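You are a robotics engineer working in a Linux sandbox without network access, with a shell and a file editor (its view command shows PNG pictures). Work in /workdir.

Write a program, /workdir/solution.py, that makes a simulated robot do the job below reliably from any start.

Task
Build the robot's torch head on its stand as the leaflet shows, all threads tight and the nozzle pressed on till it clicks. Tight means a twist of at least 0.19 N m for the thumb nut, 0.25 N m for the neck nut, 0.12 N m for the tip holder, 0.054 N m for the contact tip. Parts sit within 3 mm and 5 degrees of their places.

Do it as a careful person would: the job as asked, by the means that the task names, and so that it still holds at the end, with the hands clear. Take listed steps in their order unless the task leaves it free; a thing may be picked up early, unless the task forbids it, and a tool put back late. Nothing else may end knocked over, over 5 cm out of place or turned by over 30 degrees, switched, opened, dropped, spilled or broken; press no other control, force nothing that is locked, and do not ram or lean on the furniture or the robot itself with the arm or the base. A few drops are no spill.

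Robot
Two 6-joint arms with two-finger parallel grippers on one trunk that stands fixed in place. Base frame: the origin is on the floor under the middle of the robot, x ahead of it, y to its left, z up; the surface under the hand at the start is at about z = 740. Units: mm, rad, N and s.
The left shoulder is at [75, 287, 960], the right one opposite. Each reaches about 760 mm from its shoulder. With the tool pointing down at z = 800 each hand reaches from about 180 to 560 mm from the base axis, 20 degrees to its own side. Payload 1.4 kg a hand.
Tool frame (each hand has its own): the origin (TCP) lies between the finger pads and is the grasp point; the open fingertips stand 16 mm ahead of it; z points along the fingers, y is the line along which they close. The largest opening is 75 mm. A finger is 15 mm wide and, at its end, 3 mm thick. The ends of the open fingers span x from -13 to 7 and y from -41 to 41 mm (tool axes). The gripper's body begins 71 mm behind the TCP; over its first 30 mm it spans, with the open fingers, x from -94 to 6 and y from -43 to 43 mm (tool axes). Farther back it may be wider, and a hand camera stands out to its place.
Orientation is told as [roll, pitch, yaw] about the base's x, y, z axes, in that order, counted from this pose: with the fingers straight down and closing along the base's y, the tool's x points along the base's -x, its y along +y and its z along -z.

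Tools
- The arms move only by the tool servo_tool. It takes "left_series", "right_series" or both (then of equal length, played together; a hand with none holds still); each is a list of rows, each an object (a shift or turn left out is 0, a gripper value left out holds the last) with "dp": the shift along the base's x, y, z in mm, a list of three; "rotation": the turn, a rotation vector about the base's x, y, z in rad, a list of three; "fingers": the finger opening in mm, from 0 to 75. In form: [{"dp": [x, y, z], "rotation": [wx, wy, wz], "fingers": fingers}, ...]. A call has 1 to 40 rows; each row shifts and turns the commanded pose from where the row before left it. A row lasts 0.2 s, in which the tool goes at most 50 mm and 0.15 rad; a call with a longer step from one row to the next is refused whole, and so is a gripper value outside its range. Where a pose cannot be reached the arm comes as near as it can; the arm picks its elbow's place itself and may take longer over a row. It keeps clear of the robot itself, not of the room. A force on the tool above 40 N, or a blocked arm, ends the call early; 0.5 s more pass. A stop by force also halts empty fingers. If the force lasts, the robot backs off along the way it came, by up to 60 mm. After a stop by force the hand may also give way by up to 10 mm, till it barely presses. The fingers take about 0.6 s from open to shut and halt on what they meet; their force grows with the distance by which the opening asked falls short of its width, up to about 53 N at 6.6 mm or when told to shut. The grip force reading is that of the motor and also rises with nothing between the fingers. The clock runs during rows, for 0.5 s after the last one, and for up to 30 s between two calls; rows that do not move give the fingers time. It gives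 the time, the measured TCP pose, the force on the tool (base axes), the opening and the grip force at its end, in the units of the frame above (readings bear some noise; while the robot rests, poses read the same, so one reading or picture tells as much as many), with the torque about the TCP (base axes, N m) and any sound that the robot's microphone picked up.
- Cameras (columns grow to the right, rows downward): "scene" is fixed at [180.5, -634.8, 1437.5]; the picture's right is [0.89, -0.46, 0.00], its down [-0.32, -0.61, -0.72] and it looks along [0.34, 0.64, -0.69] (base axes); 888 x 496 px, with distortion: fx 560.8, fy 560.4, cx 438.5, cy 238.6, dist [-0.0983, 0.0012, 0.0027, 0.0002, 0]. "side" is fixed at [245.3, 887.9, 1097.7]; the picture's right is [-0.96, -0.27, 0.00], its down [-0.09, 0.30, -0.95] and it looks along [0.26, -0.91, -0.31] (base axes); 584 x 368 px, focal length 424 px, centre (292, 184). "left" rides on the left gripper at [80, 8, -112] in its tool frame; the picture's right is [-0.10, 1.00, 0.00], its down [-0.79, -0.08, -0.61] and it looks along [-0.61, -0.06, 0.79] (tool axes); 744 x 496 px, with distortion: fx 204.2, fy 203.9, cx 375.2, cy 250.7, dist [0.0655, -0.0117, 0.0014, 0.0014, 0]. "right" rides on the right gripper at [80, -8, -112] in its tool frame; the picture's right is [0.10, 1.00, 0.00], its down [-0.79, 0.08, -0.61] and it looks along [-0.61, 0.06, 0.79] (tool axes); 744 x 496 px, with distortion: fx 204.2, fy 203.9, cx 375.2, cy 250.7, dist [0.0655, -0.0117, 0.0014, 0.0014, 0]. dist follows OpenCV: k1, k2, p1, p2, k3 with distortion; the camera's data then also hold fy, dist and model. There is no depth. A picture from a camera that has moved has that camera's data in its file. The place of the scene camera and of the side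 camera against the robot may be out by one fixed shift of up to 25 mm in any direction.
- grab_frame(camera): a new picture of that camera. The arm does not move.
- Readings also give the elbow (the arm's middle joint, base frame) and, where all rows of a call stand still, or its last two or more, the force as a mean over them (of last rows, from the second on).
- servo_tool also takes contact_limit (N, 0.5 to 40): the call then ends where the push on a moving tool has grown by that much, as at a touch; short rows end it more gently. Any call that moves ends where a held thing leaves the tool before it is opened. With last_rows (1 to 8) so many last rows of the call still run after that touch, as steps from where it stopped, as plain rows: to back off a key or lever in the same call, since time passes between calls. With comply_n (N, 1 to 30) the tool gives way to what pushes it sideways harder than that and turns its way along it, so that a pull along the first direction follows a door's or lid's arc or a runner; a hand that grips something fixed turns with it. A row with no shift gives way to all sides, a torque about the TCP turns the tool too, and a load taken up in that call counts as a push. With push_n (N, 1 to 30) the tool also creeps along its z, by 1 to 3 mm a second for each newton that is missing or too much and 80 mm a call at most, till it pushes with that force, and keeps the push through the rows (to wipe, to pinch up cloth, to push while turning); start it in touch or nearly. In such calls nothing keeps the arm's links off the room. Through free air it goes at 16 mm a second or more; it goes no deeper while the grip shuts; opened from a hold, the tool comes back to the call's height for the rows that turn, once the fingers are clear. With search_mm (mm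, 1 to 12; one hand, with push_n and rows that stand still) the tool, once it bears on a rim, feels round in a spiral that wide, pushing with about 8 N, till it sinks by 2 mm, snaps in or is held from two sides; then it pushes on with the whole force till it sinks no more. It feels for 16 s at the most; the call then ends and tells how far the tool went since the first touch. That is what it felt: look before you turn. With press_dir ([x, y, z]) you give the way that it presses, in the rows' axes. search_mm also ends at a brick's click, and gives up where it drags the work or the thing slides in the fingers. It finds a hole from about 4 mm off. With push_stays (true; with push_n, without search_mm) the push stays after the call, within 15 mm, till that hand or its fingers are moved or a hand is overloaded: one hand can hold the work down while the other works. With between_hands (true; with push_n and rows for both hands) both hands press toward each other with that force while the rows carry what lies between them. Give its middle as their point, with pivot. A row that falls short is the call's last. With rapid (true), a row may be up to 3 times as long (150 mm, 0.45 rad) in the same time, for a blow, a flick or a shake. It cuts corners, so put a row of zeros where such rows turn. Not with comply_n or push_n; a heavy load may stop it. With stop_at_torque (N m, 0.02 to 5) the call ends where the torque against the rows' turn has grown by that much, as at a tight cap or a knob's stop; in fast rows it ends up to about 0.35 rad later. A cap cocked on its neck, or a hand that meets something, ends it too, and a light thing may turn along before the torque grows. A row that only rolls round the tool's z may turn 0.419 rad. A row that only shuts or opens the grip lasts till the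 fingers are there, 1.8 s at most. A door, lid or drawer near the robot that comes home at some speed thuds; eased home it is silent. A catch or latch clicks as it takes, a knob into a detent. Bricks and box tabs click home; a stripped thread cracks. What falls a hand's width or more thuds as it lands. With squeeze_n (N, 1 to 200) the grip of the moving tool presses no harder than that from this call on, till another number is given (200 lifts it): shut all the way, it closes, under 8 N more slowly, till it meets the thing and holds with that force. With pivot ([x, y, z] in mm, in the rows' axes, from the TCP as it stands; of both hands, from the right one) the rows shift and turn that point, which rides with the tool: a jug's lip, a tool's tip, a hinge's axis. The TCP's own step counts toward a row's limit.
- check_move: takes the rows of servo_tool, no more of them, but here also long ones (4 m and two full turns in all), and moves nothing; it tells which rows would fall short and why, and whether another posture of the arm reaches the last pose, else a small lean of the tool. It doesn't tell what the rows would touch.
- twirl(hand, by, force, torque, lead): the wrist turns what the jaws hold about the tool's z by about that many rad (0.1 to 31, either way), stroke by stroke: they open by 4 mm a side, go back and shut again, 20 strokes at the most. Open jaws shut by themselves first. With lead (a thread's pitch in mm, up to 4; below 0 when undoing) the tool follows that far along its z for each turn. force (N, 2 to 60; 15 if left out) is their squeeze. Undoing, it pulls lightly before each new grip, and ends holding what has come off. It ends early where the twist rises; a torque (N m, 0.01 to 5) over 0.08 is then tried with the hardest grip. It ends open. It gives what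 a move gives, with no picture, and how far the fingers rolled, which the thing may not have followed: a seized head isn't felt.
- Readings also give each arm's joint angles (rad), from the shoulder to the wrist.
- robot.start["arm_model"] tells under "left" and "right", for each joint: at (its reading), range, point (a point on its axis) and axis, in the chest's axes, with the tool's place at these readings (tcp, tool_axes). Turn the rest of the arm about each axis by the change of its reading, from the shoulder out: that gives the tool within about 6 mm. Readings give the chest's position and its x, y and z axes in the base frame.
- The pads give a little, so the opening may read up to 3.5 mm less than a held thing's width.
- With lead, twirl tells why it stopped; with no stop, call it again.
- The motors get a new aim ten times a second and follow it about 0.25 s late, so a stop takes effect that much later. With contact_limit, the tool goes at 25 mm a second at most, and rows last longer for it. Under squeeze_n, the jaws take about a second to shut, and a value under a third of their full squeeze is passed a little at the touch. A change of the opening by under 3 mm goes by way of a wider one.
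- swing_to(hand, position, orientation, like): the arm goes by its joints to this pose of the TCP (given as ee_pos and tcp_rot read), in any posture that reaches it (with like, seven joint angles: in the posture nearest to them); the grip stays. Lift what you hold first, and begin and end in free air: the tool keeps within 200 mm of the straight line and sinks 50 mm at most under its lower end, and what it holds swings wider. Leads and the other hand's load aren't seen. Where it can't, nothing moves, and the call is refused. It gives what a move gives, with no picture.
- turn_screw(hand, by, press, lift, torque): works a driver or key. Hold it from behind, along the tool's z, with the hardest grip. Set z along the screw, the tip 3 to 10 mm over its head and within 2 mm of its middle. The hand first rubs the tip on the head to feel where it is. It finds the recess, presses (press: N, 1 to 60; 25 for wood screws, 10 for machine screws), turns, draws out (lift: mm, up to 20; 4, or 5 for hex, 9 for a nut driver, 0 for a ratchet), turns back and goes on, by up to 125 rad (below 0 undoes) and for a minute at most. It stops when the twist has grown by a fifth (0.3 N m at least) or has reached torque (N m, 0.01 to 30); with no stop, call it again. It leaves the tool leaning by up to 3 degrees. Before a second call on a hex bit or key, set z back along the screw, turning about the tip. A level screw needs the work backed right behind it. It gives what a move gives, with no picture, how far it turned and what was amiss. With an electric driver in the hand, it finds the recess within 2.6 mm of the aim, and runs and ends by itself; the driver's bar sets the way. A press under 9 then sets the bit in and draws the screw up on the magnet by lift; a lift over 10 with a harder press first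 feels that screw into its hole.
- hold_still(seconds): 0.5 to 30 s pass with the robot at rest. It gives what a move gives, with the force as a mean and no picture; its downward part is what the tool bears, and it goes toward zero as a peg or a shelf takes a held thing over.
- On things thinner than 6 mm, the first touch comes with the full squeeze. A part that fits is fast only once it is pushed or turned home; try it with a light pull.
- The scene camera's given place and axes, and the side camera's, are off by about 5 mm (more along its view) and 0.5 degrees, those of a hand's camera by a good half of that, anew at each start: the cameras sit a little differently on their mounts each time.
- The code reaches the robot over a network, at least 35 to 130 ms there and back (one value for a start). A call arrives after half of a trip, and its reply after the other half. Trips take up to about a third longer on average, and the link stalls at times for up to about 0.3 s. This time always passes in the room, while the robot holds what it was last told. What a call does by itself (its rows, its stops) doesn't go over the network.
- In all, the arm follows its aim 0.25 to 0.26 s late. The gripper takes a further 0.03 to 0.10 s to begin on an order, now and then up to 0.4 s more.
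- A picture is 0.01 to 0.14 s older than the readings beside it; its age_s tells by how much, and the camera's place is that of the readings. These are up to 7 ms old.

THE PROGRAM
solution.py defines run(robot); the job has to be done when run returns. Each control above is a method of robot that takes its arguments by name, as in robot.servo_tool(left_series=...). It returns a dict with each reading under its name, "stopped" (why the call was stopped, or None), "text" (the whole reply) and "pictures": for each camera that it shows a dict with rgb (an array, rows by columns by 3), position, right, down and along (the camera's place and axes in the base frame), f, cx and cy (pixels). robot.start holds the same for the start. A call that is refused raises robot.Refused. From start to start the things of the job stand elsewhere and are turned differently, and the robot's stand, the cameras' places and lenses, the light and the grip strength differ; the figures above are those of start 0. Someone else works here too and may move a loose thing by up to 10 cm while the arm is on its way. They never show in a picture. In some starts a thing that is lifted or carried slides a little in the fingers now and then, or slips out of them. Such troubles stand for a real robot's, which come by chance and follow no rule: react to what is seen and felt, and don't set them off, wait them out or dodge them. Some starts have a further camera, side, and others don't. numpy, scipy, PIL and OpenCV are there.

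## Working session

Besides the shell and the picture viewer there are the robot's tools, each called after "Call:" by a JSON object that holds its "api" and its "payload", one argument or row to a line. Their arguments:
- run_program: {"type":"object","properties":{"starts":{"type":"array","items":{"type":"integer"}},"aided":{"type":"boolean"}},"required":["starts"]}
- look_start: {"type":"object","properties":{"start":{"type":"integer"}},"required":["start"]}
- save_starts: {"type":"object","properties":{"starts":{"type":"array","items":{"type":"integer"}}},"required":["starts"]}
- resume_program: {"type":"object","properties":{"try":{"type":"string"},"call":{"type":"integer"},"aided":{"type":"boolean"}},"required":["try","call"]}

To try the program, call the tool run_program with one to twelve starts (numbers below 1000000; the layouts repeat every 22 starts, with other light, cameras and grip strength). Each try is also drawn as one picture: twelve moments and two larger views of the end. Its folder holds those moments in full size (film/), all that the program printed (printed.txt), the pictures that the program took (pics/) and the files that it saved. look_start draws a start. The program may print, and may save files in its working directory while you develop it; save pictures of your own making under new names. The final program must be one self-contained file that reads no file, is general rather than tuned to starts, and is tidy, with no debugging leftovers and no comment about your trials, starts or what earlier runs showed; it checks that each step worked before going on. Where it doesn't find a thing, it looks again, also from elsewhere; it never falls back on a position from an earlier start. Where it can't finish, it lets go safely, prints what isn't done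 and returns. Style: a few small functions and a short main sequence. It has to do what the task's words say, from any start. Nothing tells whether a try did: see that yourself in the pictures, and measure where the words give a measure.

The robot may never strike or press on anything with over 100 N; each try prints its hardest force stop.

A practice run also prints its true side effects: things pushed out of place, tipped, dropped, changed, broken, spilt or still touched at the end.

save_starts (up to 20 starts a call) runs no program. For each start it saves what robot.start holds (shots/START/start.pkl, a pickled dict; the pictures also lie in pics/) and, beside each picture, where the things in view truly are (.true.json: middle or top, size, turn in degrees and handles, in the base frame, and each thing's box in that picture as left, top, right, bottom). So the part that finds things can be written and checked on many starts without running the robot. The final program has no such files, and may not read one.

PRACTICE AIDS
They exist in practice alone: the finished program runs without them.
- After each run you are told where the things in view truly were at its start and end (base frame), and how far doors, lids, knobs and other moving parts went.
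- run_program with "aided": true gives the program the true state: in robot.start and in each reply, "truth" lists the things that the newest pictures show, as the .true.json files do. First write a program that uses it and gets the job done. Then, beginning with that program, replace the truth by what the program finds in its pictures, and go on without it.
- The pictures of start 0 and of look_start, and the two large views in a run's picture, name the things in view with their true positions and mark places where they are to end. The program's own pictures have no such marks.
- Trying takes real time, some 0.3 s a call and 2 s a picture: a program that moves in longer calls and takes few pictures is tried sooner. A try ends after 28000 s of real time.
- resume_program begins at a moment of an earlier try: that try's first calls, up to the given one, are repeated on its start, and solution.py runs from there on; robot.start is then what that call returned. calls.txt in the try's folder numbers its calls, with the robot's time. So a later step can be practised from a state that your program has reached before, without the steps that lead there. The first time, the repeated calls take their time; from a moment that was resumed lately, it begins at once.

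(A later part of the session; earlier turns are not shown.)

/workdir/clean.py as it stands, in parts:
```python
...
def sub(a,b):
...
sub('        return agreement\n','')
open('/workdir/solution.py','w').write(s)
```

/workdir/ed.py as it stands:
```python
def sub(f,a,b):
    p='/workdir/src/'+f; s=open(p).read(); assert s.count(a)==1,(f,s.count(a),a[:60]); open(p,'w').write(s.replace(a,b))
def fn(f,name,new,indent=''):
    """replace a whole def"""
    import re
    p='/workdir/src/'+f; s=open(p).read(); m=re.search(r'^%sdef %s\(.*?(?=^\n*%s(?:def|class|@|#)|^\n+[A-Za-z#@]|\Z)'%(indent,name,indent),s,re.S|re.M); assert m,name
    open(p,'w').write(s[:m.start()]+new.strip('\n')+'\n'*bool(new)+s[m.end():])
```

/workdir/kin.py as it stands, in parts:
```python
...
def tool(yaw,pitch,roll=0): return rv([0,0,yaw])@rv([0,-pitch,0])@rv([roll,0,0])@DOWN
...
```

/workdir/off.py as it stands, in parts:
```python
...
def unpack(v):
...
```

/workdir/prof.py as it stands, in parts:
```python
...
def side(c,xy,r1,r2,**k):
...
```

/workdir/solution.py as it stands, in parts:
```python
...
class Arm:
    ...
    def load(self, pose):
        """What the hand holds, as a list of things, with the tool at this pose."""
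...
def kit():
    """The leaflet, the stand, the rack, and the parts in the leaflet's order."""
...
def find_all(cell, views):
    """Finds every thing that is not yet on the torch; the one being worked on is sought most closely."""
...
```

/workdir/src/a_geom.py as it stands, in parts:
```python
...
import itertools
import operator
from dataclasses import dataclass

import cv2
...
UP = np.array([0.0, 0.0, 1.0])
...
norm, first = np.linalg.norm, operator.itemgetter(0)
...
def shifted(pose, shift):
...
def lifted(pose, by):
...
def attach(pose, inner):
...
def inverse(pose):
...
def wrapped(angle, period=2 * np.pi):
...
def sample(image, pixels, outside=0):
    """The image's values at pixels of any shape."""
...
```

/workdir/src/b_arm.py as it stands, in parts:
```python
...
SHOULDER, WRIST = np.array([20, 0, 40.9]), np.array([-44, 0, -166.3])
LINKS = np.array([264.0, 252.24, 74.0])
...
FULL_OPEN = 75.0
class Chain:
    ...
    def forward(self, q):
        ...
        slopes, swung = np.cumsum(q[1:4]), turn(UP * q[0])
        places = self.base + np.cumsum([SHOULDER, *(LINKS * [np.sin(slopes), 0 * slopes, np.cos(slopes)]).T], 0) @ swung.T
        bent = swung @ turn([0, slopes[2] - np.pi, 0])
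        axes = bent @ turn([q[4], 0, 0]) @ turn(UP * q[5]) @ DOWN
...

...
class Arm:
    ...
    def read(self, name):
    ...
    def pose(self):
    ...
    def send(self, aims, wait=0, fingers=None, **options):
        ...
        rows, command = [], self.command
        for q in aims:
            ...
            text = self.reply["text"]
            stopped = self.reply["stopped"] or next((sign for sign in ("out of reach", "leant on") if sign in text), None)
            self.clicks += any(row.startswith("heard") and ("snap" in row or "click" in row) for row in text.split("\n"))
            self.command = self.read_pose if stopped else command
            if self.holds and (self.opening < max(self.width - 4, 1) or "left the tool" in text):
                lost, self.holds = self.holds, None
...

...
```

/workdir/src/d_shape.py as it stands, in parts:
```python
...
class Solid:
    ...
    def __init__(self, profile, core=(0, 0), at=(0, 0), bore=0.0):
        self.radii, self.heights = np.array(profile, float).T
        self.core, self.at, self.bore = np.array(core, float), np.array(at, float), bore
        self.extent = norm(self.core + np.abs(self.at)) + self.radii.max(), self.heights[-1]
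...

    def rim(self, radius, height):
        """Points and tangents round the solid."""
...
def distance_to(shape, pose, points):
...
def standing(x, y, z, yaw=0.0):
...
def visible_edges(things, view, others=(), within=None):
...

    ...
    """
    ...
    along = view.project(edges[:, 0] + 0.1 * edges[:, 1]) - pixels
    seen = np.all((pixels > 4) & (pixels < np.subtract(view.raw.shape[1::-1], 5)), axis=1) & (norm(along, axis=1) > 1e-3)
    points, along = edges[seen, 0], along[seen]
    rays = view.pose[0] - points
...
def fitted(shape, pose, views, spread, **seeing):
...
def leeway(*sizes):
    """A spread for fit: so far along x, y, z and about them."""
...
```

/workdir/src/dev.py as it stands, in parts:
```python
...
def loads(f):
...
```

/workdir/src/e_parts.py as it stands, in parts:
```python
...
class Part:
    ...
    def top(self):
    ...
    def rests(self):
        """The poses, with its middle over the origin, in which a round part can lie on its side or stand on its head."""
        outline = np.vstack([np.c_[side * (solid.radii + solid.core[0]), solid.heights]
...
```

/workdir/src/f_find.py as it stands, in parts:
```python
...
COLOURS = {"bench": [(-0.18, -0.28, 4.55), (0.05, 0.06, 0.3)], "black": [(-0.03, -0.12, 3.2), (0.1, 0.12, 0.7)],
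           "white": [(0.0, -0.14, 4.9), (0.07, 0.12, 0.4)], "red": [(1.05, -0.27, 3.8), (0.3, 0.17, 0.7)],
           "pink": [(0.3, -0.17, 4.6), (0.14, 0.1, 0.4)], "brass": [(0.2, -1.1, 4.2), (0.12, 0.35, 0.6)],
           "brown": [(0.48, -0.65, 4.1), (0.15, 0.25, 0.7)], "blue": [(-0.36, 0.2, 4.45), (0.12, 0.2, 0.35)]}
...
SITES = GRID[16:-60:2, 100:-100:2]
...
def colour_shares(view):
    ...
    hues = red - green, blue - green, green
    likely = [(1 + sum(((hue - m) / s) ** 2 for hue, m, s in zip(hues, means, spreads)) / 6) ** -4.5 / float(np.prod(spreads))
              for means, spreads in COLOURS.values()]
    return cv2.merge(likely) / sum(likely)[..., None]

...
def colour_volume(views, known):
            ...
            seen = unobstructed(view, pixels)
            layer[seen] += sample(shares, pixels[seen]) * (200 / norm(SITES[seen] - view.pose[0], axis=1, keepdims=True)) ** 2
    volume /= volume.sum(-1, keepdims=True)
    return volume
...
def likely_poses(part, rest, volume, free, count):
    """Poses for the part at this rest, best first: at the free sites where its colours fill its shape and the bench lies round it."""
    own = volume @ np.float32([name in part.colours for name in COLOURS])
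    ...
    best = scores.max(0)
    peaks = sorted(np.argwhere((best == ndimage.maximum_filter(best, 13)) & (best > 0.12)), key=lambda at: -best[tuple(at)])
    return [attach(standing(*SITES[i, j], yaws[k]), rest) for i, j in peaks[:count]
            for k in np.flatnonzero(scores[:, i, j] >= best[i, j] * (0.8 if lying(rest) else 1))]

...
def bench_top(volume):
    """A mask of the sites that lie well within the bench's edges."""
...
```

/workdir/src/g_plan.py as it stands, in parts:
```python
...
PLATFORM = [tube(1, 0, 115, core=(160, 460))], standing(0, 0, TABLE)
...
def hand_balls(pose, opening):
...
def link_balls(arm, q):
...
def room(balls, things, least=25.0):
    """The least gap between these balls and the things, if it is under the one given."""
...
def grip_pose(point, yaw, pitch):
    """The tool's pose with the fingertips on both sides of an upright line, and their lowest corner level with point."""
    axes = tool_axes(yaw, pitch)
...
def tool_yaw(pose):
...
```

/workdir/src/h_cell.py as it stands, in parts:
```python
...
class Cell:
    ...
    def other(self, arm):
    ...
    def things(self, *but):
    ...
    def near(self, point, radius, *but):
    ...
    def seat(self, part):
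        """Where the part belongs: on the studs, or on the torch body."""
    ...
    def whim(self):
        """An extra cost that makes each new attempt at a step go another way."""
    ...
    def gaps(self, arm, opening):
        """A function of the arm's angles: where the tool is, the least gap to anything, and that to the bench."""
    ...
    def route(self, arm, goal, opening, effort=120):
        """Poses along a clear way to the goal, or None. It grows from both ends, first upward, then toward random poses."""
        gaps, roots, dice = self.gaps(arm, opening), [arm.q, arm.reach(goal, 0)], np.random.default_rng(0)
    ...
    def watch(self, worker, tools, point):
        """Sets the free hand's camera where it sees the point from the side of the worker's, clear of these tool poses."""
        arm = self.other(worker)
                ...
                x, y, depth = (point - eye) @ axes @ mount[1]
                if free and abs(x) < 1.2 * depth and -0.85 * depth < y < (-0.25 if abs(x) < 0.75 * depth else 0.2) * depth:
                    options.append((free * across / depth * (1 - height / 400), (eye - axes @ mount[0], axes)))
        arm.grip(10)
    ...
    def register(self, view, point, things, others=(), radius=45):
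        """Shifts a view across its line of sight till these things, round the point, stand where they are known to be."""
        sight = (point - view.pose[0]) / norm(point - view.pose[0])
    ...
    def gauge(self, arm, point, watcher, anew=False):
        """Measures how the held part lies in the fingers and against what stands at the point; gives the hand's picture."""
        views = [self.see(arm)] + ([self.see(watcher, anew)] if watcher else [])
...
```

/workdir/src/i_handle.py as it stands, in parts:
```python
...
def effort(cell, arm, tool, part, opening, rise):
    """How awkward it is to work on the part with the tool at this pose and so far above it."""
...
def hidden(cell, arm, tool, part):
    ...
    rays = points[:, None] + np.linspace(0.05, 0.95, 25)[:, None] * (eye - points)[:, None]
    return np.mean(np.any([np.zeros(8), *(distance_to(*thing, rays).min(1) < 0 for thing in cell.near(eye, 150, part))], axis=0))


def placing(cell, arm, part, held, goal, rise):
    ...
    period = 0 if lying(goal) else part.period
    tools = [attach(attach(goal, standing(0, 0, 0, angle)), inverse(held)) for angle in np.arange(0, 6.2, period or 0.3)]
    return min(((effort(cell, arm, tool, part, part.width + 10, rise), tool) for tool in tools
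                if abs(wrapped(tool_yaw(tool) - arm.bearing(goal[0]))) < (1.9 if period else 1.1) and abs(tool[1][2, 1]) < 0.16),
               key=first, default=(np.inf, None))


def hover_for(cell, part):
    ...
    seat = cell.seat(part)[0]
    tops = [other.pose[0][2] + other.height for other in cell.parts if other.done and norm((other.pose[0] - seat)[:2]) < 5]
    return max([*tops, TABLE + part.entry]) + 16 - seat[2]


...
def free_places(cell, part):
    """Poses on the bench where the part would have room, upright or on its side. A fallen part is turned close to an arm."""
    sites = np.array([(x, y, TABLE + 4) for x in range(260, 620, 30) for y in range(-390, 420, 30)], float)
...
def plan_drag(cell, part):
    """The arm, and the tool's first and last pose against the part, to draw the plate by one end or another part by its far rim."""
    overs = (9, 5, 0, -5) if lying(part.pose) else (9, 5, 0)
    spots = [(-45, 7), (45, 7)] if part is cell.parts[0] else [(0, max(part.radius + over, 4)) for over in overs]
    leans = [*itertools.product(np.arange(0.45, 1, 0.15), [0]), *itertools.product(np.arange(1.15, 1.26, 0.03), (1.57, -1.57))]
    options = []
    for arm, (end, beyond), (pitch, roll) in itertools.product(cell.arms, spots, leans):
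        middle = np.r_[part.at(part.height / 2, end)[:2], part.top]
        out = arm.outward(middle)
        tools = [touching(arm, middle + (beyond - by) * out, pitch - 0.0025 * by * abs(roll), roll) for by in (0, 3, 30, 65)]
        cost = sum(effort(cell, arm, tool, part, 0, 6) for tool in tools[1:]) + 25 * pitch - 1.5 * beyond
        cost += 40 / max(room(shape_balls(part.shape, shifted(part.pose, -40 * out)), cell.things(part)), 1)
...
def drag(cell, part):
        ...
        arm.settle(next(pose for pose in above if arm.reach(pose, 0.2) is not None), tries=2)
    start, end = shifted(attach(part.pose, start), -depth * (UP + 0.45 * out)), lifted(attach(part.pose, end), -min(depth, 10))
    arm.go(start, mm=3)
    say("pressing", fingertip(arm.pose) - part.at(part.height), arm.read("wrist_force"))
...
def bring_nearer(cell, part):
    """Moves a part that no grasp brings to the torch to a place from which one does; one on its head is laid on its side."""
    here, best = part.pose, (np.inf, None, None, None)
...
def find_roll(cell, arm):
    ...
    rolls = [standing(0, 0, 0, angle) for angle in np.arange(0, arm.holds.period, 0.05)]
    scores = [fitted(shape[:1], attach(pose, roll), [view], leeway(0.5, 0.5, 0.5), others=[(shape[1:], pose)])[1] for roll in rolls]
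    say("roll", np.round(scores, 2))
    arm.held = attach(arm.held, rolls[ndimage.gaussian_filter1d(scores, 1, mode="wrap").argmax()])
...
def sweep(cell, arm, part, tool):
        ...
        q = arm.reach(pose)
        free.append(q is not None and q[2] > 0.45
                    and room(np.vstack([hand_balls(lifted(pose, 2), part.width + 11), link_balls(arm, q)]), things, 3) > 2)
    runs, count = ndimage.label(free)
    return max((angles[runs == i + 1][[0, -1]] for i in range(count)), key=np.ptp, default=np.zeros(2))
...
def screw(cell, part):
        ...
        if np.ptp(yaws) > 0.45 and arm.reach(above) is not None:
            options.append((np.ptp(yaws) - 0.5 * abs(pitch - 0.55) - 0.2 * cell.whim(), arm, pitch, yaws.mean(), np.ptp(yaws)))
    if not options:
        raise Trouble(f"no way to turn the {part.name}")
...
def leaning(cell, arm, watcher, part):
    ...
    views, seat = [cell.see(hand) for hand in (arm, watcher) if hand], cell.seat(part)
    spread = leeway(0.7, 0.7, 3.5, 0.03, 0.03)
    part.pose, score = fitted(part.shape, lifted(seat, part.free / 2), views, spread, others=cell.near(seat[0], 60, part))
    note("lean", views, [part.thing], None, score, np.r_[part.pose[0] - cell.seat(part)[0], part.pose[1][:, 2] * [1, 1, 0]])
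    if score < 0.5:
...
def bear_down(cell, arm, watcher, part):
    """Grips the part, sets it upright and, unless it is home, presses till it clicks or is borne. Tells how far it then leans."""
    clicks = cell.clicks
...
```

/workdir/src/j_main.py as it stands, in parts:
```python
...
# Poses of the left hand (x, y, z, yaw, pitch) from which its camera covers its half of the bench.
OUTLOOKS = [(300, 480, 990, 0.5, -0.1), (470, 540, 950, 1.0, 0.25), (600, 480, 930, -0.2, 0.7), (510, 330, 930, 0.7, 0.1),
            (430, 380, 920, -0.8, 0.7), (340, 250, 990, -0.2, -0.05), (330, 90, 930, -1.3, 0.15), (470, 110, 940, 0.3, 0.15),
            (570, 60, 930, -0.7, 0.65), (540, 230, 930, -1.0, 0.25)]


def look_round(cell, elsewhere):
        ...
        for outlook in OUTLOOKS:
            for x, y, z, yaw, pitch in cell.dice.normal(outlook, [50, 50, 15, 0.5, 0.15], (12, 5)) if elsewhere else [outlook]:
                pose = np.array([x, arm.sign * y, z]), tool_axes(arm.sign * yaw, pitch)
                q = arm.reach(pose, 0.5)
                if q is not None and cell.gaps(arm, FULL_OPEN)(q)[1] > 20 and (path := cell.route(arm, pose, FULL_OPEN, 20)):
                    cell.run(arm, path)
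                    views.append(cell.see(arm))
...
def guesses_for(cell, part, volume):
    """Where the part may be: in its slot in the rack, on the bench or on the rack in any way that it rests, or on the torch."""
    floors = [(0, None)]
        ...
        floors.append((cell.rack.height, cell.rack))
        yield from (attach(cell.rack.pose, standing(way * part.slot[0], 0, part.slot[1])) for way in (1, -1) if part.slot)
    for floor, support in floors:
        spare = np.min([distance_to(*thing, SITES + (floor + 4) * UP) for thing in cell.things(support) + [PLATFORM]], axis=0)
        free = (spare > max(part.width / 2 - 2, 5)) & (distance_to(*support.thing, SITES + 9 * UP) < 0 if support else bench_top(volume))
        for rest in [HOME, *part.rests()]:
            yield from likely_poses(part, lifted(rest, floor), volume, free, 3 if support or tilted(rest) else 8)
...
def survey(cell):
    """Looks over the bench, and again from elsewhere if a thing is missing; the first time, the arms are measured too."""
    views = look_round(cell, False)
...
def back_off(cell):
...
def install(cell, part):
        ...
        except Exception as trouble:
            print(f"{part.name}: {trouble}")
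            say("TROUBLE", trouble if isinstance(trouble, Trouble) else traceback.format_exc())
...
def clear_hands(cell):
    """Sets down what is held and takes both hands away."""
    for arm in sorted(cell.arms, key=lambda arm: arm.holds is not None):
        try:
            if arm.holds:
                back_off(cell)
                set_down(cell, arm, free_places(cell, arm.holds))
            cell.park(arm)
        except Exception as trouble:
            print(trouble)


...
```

```bash
cd /workdir && python3 - <<'E'
exec(open('ed.py').read())
sub('b_arm.py','''        places = self.base + np.cumsum([SHOULDER, *(LINKS * [np.sin(slopes), 0 * slopes, np.cos(slopes)]).T], 0) @ swung.T
''','''        links = (LINKS * [np.sin(slopes), 0 * slopes, np.cos(slopes)]).T
        places = self.base + np.cumsum([SHOULDER, *links], 0) @ swung.T
''')
sub('b_arm.py','''            stopped = self.reply["stopped"] or next((sign for sign in ("out of reach", "leant on") if sign in text), None)
            self.clicks += any(row.startswith("heard") and ("snap" in row or "click" in row) for row in text.split("\\n"))
''','''            stopped = self.reply["stopped"] or ", ".join(re.findall("out of reach|leant on", text))
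            self.clicks += bool(re.search("^heard.*(snap|click)", text, re.MULTILINE))
''')
sub('a_geom.py','import operator\n','import operator\nimport re\n')
sub('d_shape.py','''    seen = np.all((pixels > 4) & (pixels < np.subtract(view.raw.shape[1::-1], 5)), axis=1) & (norm(along, axis=1) > 1e-3)
''','''    inside = np.all((pixels > 4) & (pixels < np.subtract(view.raw.shape[1::-1], 5)), axis=1)
    seen = inside & (norm(along, axis=1) > 1e-3)
''')
sub('e_parts.py','The poses, with its middle over the origin, in which a round part can lie on its side or stand on its head.','The poses, centred on the origin, in which a round part can lie on its side or stand on its head.')
sub('f_find.py','''    likely = [(1 + sum(((hue - m) / s) ** 2 for hue, m, s in zip(hues, means, spreads)) / 6) ** -4.5 / float(np.prod(spreads))
              for means, spreads in COLOURS.values()]
''','''    likely = [(1 + sum(((hue - m) / s) ** 2 for hue, m, s in zip(hues, means, spreads)) / 6) ** -4.5
              / float(np.prod(spreads)) for means, spreads in COLOURS.values()]
''')
sub('f_find.py','''            layer[seen] += sample(shares, pixels[seen]) * (200 / norm(SITES[seen] - view.pose[0], axis=1, keepdims=True)) ** 2
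''','''            nearness = 200 / norm(SITES[seen] - view.pose[0], axis=1, keepdims=True)
            layer[seen] += sample(shares, pixels[seen]) * nearness ** 2
''')
sub('f_find.py','Poses for the part at this rest, best first: at the free sites where its colours fill its shape and the bench lies round it.','Poses for the part at this rest, best first: where its colours fill its shape and the bench lies round it.')
sub('f_find.py','''    peaks = sorted(np.argwhere((best == ndimage.maximum_filter(best, 13)) & (best > 0.12)), key=lambda at: -best[tuple(at)])
''','''    peaks = sorted(np.argwhere((best == ndimage.maximum_filter(best, 13)) & (best > 0.12)),
                   key=lambda at: -best[tuple(at)])
''')
sub('g_plan.py',"The tool's pose with the fingertips on both sides of an upright line, and their lowest corner level with point.","The tool's pose with the fingertips on both sides of the point, and their lowest corner level with it.")
sub('h_cell.py','Poses along a clear way to the goal, or None. It grows from both ends, first upward, then toward random poses.','Poses along a clear way to the goal, or None. It grows from both ends: upward, then toward random poses.')
sub('h_cell.py',"Sets the free hand's camera where it sees the point from the side of the worker's, clear of these tool poses.","Sets the free hand's camera to see the point across the worker's view, clear of these tool poses.")
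sub('h_cell.py','''        options = []
        for bearing, distance, height in itertools.product(np.arange(-2.2, 2.3, 0.15), (130, 160, 190, 230, 280), (20, 50, 90)):
''','''        options, bearings = [], np.arange(-2.2, 2.3, 0.15)
        for bearing, distance, height in itertools.product(bearings, (130, 160, 190, 230, 280), (20, 50, 90)):
''')
sub('h_cell.py','''                if free and abs(x) < 1.2 * depth and -0.85 * depth < y < (-0.25 if abs(x) < 0.75 * depth else 0.2) * depth:
''','''                lowest = -0.25 if abs(x) < 0.75 * depth else 0.2
                if free and abs(x) < 1.2 * depth and -0.85 * depth < y < lowest * depth:
''')
sub('h_cell.py','Shifts a view across its line of sight till these things, round the point, stand where they are known to be.','Shifts a view across its line of sight till the things round the point stand where they are known to be.')
sub('h_cell.py',"Measures how the held part lies in the fingers and against what stands at the point; gives the hand's picture.","Measures how the held part lies in the fingers and to what stands at the point; gives the hand's picture.")
sub('i_handle.py','''    return np.mean(np.any([np.zeros(8), *(distance_to(*thing, rays).min(1) < 0 for thing in cell.near(eye, 150, part))], axis=0))
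''','''    blocked = [distance_to(*thing, rays).min(1) < 0 for thing in cell.near(eye, 150, part)]
    return np.mean(np.any([np.zeros(8), *blocked], axis=0))
''')
sub('i_handle.py','''    tools = [attach(attach(goal, standing(0, 0, 0, angle)), inverse(held)) for angle in np.arange(0, 6.2, period or 0.3)]
    return min(((effort(cell, arm, tool, part, part.width + 10, rise), tool) for tool in tools
                if abs(wrapped(tool_yaw(tool) - arm.bearing(goal[0]))) < (1.9 if period else 1.1) and abs(tool[1][2, 1]) < 0.16),
               key=first, default=(np.inf, None))
''','''    angles, widest = np.arange(0, 6.2, period or 0.3), 1.9 if period else 1.1
    tools = [attach(attach(goal, standing(0, 0, 0, angle)), inverse(held)) for angle in angles]
    return min(((effort(cell, arm, tool, part, part.width + 10, rise), tool) for tool in tools
                if abs(wrapped(tool_yaw(tool) - arm.bearing(goal[0]))) < widest and abs(tool[1][2, 1]) < 0.16),
               key=first, default=(np.inf, None))
''')
sub('i_handle.py','''    tops = [other.pose[0][2] + other.height for other in cell.parts if other.done and norm((other.pose[0] - seat)[:2]) < 5]
''','''    tops = [other.pose[0][2] + other.height for other in cell.parts
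            if other.done and norm((other.pose[0] - seat)[:2]) < 5]
''')
sub('i_handle.py','Poses on the bench where the part would have room, upright or on its side. A fallen part is turned close to an arm.','Poses on the bench where the part would have room, upright or on its side; for a fallen one, close to an arm.')
sub('i_handle.py',"The arm, and the tool's first and last pose against the part, to draw the plate by one end or another part by its far rim.","The arm and the tool's first and last pose on the part, to draw the plate by an end, others by the far rim.")
sub('i_handle.py','''    leans = [*itertools.product(np.arange(0.45, 1, 0.15), [0]), *itertools.product(np.arange(1.15, 1.26, 0.03), (1.57, -1.57))]
''','''    leans = [*itertools.product(np.arange(0.45, 1, 0.15), [0]),
             *itertools.product(np.arange(1.15, 1.26, 0.03), (1.57, -1.57))]
''')
sub('i_handle.py','''pitch - 0.0025 * by * abs(roll), roll) for by in (0, 3, 30, 65)]''','''pitch - 0.0025 * by * abs(roll), roll)
                 for by in (0, 3, 30, 65)]''')
sub('i_handle.py','''    start, end = shifted(attach(part.pose, start), -depth * (UP + 0.45 * out)), lifted(attach(part.pose, end), -min(depth, 10))
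''','''    start = shifted(attach(part.pose, start), -depth * (UP + 0.45 * out))
    end = lifted(attach(part.pose, end), -min(depth, 10))
''')
sub('i_handle.py','Moves a part that no grasp brings to the torch to a place from which one does; one on its head is laid on its side.','Moves a part to where a grasp can bring it to the torch; one that stands on its head is laid on its side.')
sub('i_handle.py','''others=[(shape[1:], pose)])[1] for roll in rolls]''','''others=[(shape[1:], pose)])[1]
              for roll in rolls]''')
sub('i_handle.py','''        free.append(q is not None and q[2] > 0.45
                    and room(np.vstack([hand_balls(lifted(pose, 2), part.width + 11), link_balls(arm, q)]), things, 3) > 2)
''','''        hand = hand_balls(lifted(pose, 2), part.width + 11)
        free.append(q is not None and q[2] > 0.45 and room(np.vstack([hand, link_balls(arm, q)]), things, 3) > 2)
''')
sub('i_handle.py','''            options.append((np.ptp(yaws) - 0.5 * abs(pitch - 0.55) - 0.2 * cell.whim(), arm, pitch, yaws.mean(), np.ptp(yaws)))
''','''            merit = np.ptp(yaws) - 0.5 * abs(pitch - 0.55) - 0.2 * cell.whim()
            options.append((merit, arm, pitch, yaws.mean(), np.ptp(yaws)))
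''')
sub('i_handle.py','''    spread = leeway(0.7, 0.7, 3.5, 0.03, 0.03)
    part.pose, score = fitted(part.shape, lifted(seat, part.free / 2), views, spread, others=cell.near(seat[0], 60, part))
''','''    spread, things = leeway(0.7, 0.7, 3.5, 0.03, 0.03), cell.near(seat[0], 60, part)
    part.pose, score = fitted(part.shape, lifted(seat, part.free / 2), views, spread, others=things)
''')
sub('i_handle.py','Grips the part, sets it upright and, unless it is home, presses till it clicks or is borne. Tells how far it then leans.','Grips the part, keeps it upright and presses till it is home, clicks or is borne. Tells how far it then leans.')
sub('j_main.py','''OUTLOOKS = [(300, 480, 990, 0.5, -0.1), (470, 540, 950, 1.0, 0.25), (600, 480, 930, -0.2, 0.7), (510, 330, 930, 0.7, 0.1),
            (430, 380, 920, -0.8, 0.7), (340, 250, 990, -0.2, -0.05), (330, 90, 930, -1.3, 0.15), (470, 110, 940, 0.3, 0.15),
            (570, 60, 930, -0.7, 0.65), (540, 230, 930, -1.0, 0.25)]
''','''OUTLOOKS = [(300, 480, 990, 0.5, -0.1), (470, 540, 950, 1.0, 0.25), (600, 480, 930, -0.2, 0.7),
            (510, 330, 930, 0.7, 0.1), (430, 380, 920, -0.8, 0.7), (340, 250, 990, -0.2, -0.05),
            (330, 90, 930, -1.3, 0.15), (470, 110, 940, 0.3, 0.15), (570, 60, 930, -0.7, 0.65),
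            (540, 230, 930, -1.0, 0.25)]
''')
sub('j_main.py','''            for x, y, z, yaw, pitch in cell.dice.normal(outlook, [50, 50, 15, 0.5, 0.15], (12, 5)) if elsewhere else [outlook]:
''','''            choices = cell.dice.normal(outlook, [50, 50, 15, 0.5, 0.15], (12, 5)) if elsewhere else [outlook]
            for x, y, z, yaw, pitch in choices:
''')
sub('j_main.py','''                if q is not None and cell.gaps(arm, FULL_OPEN)(q)[1] > 20 and (path := cell.route(arm, pose, FULL_OPEN, 20)):
''','''                roomy = q is not None and cell.gaps(arm, FULL_OPEN)(q)[1] > 20
                if roomy and (path := cell.route(arm, pose, FULL_OPEN, 20)):
''')
sub('j_main.py','Where the part may be: in its slot in the rack, on the bench or on the rack in any way that it rests, or on the torch.','Where the part may be: in its slot, resting in any way on the bench or the rack, or on the torch.')
sub('j_main.py','''        yield from (attach(cell.rack.pose, standing(way * part.slot[0], 0, part.slot[1])) for way in (1, -1) if part.slot)
''','''        if part.slot:
            yield from (attach(cell.rack.pose, standing(way * part.slot[0], 0, part.slot[1])) for way in (1, -1))
''')
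sub('j_main.py','''        spare = np.min([distance_to(*thing, SITES + (floor + 4) * UP) for thing in cell.things(support) + [PLATFORM]], axis=0)
        free = (spare > max(part.width / 2 - 2, 5)) & (distance_to(*support.thing, SITES + 9 * UP) < 0 if support else bench_top(volume))
''','''        things = cell.things(support) + [PLATFORM]
        spare = np.min([distance_to(*thing, SITES + (floor + 4) * UP) for thing in things], axis=0)
        borne = distance_to(*support.thing, SITES + 9 * UP) < 0 if support else bench_top(volume)
        free = borne & (spare > max(part.width / 2 - 2, 5))
''')
sub('j_main.py','Looks over the bench, and again from elsewhere if a thing is missing; the first time, the arms are measured too.','Looks over the bench, again from elsewhere if a thing is missing. The first look also measures the arms.')
sub('j_main.py','''    """Sets down what is held and takes both hands away."""
    for arm in sorted(cell.arms, key=lambda arm: arm.holds is not None):
        try:
            if arm.holds:
                back_off(cell)
                set_down''','''    """Lets go of what is unfinished, sets down what is held and takes both hands away."""
    for arm in sorted(cell.arms, key=lambda arm: arm.holds is not None):
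        try:
            if not cell.parts[-1].done:
                back_off(cell)
            if arm.holds:
                set_down''')
sub('j_main.py','print(f"{part.name}: {trouble}")','print(f"Fitting the {part.name}: {trouble}")')
sub('j_main.py','            print(trouble)\n','            print(f"Clearing the {arm.side} hand: {trouble}")\n')
E
python3 clean.py; awk 'length>120{print FNR": "$0}' solution.py
cat > lint.py <<'E'
import ast,symtable,builtins,re
s=open('solution.py').read(); t=ast.parse(s); top=symtable.symtable(s,'s','exec')
G={x.get_name() for x in top.get_symbols() if x.is_assigned() or x.is_imported() or x.is_namespace()}
def walk(tb):
    for x in tb.get_symbols():
        if x.is_global() and x.get_name() not in G and not hasattr(builtins,x.get_name()): print('undefined',tb.get_name(),x.get_name())
    for c in tb.get_children(): walk(c)
walk(top)
for f in ast.walk(t):
    if isinstance(f,ast.FunctionDef):
        st={n.id for n in ast.walk(f) if isinstance(n,ast.Name) and isinstance(n.ctx,ast.Store)}|{a.arg for a in f.args.args}
        ld={n.id for n in ast.walk(f) if isinstance(n,ast.Name) and isinstance(n.ctx,ast.Load)}
        if st-ld-{'_','self'}: print('unused local',f.name,st-ld-{'_','self'})
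        if len(re.findall(r'\b%s\b'%f.name,s))<2: print('unused def',f.name)
for g in G:
    if len(re.findall(r'\b%s\b'%g,s))<2: print('unused global',g)
at=[n for n in ast.walk(t) if isinstance(n,ast.Attribute)]
print('attrs never read',{n.attr for n in at if isinstance(n.ctx,ast.Store)}-{n.attr for n in at if isinstance(n.ctx,ast.Load)})
E
python3 lint.py; python3 dry.py 4 14 9
```

```text
undefined top self
unused local likely_poses {'score'}
unused local fetch {'cost'}
attrs never read {'bore'}
4 | 14 | 4734
14 | 15 | 4991 |  plate:inf | insulating plate: dragged
9 | 13 | 4421 | mb nut:inf | thumb nut: dragged
```

```bash
cd /workdir && python3 - <<'E'
exec(open('ed.py').read())
sub('d_shape.py','self.core, self.at, self.bore = np.array(core, float), np.array(at, float), bore','self.core, self.at = np.array(core, float), np.array(at, float)')
s=open('clean.py').read().replace("open('/workdir/solution.py'","sub('(cost, arm, held), lay =','(_, arm, held), lay =')\nopen('/workdir/solution.py'"); open('clean.py','w').write(s)
E
python3 clean.py; python3 lint.py; cat > t75.py <<'E'
exec(open('off.py').read())
def say(*a): pass
d='runs/057_start112'; C=load(d+'/st_e.pkl')['cell']; C.leaflet,C.stand,C.rack,*C.parts=C.all=kit()
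V=[unpack(s[1]) for s in loads(d+'/shots.pkl') if s[0]=='survey']
find_all(C,V); print([(p.name[:8],p.pose and p.pose[0].round().tolist()) for p in C.all])
E
python3 t75.py; python3 -c "
import re
for t in ['a\nheard: snap\nb','heard: thud\nclick','x hand out of reach','ok']: print(bool(re.search('^heard.*(snap|click)',t,re.M)), repr(None or ', '.join(re.findall('out of reach|leant on',t))))"; sed -n '/    def send/,/    def grip/p' solution.py; tail -42 solution.py; cp solution.py final_v1.py
```

```text
undefined top self
unused local likely_poses {'score'}
attrs never read set()
[('leaflet', [720.0, 9.0, 740.0]), ('stand', [495.0, 50.0, 740.0]), ('rack', [574.0, -166.0, 740.0]), ('insulati', [281.0, 270.0, 740.0]), ('torch bo', [548.0, 232.0, 740.0]), ('thumb nu', [588.0, 494.0, 740.0]), ('thumb nu', [396.0, 100.0, 740.0]), ('rubber b', [647.0, 385.0, 740.0]), ('torch ne', [574.0, -106.0, 764.0]), ('neck nut', [497.0, -252.0, 740.0]), ('wire lin', [574.0, -166.0, 744.0]), ('insulato', [425.0, -171.0, 740.0]), ('tip hold', [496.0, -79.0, 740.0]), ('gas diff', [568.0, 101.0, 740.0]), ('contact ', [573.0, -221.0, 774.0]), ('gas nozz', [373.0, -26.0, 740.0])]
True ''
False ''
False 'out of reach'
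False ''
    def send(self, aims, wait=0, fingers=None, **options):
        """Leads the command through these joint angles, then rests for some rows; tells why it stopped, if it did."""
        rows, command = [], self.command
        for q in aims:
            for pose in line(command, self.chain.forward(q)[0], 45, 0.14):
                step = gap(command, pose)
                rows.append({"dp": step[:3].round(1).tolist(), "rotation": step[3:].round(3).tolist()})
                command = moved(command, np.r_[rows[-1]["dp"], rows[-1]["rotation"]])
        rows += [{"dp": [0, 0, 0]} for _ in range(wait)]
        if fingers is not None:
            rows[0]["fingers"] = float(fingers)
        for done in range(0, len(rows), 40):
            self.note(self.robot.servo_tool(**{f"{self.side}_series": rows[done:done + 40]}, **options))
            text = self.reply["text"]
            stopped = self.reply["stopped"] or ", ".join(re.findall("out of reach|leant on", text))
            self.clicks += bool(re.search("^heard.*(snap|click)", text, re.MULTILINE))
            self.command = self.read_pose if stopped else command
            if self.holds and (self.opening < max(self.width - 4, 1) or "left the tool" in text):
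                lost, self.holds = self.holds, None
                raise Trouble(f"the {lost.name} has left the fingers")
            if stopped:
                return stopped

    def grip(self, opening, squeeze=200):
        if arm.holds and failures % (4 if arm.holds.slot else 2) == 0:
            cell.park(cell.other(arm))
            set_down(cell, arm, free_places(cell, arm.holds))
    if not any(arm.holds for arm in cell.arms):
        survey(cell)


def install(cell, part):
    """Tries the part, each time a little otherwise, till it is in place; tells whether it is."""
    for attempt in range(8):
        cell.daring = 1.5 * bool(attempt)
        try:
            if attempt or cell.bench is None:
                recover(cell, attempt)
            fit_part(cell, part)
            return True
        except Exception as trouble:
            print(f"Fitting the {part.name}: {trouble}")
    return False


def clear_hands(cell):
    """Lets go of what is unfinished, sets down what is held and takes both hands away."""
    for arm in sorted(cell.arms, key=lambda arm: arm.holds is not None):
        try:
            if not cell.parts[-1].done:
                back_off(cell)
            if arm.holds:
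                set_down(cell, arm, free_places(cell, arm.holds))
            cell.park(arm)
        except Exception as trouble:
            print(f"Clearing the {arm.side} hand: {trouble}")


def run(robot):
    cell = Cell(robot)
    for part in cell.parts:
        if not install(cell, part):
            break
    clear_hands(cell)
    missing = [part.name for part in cell.parts if not part.done]
    print("Not done: " + ", ".join(missing) if missing else "The torch head is built.")
```

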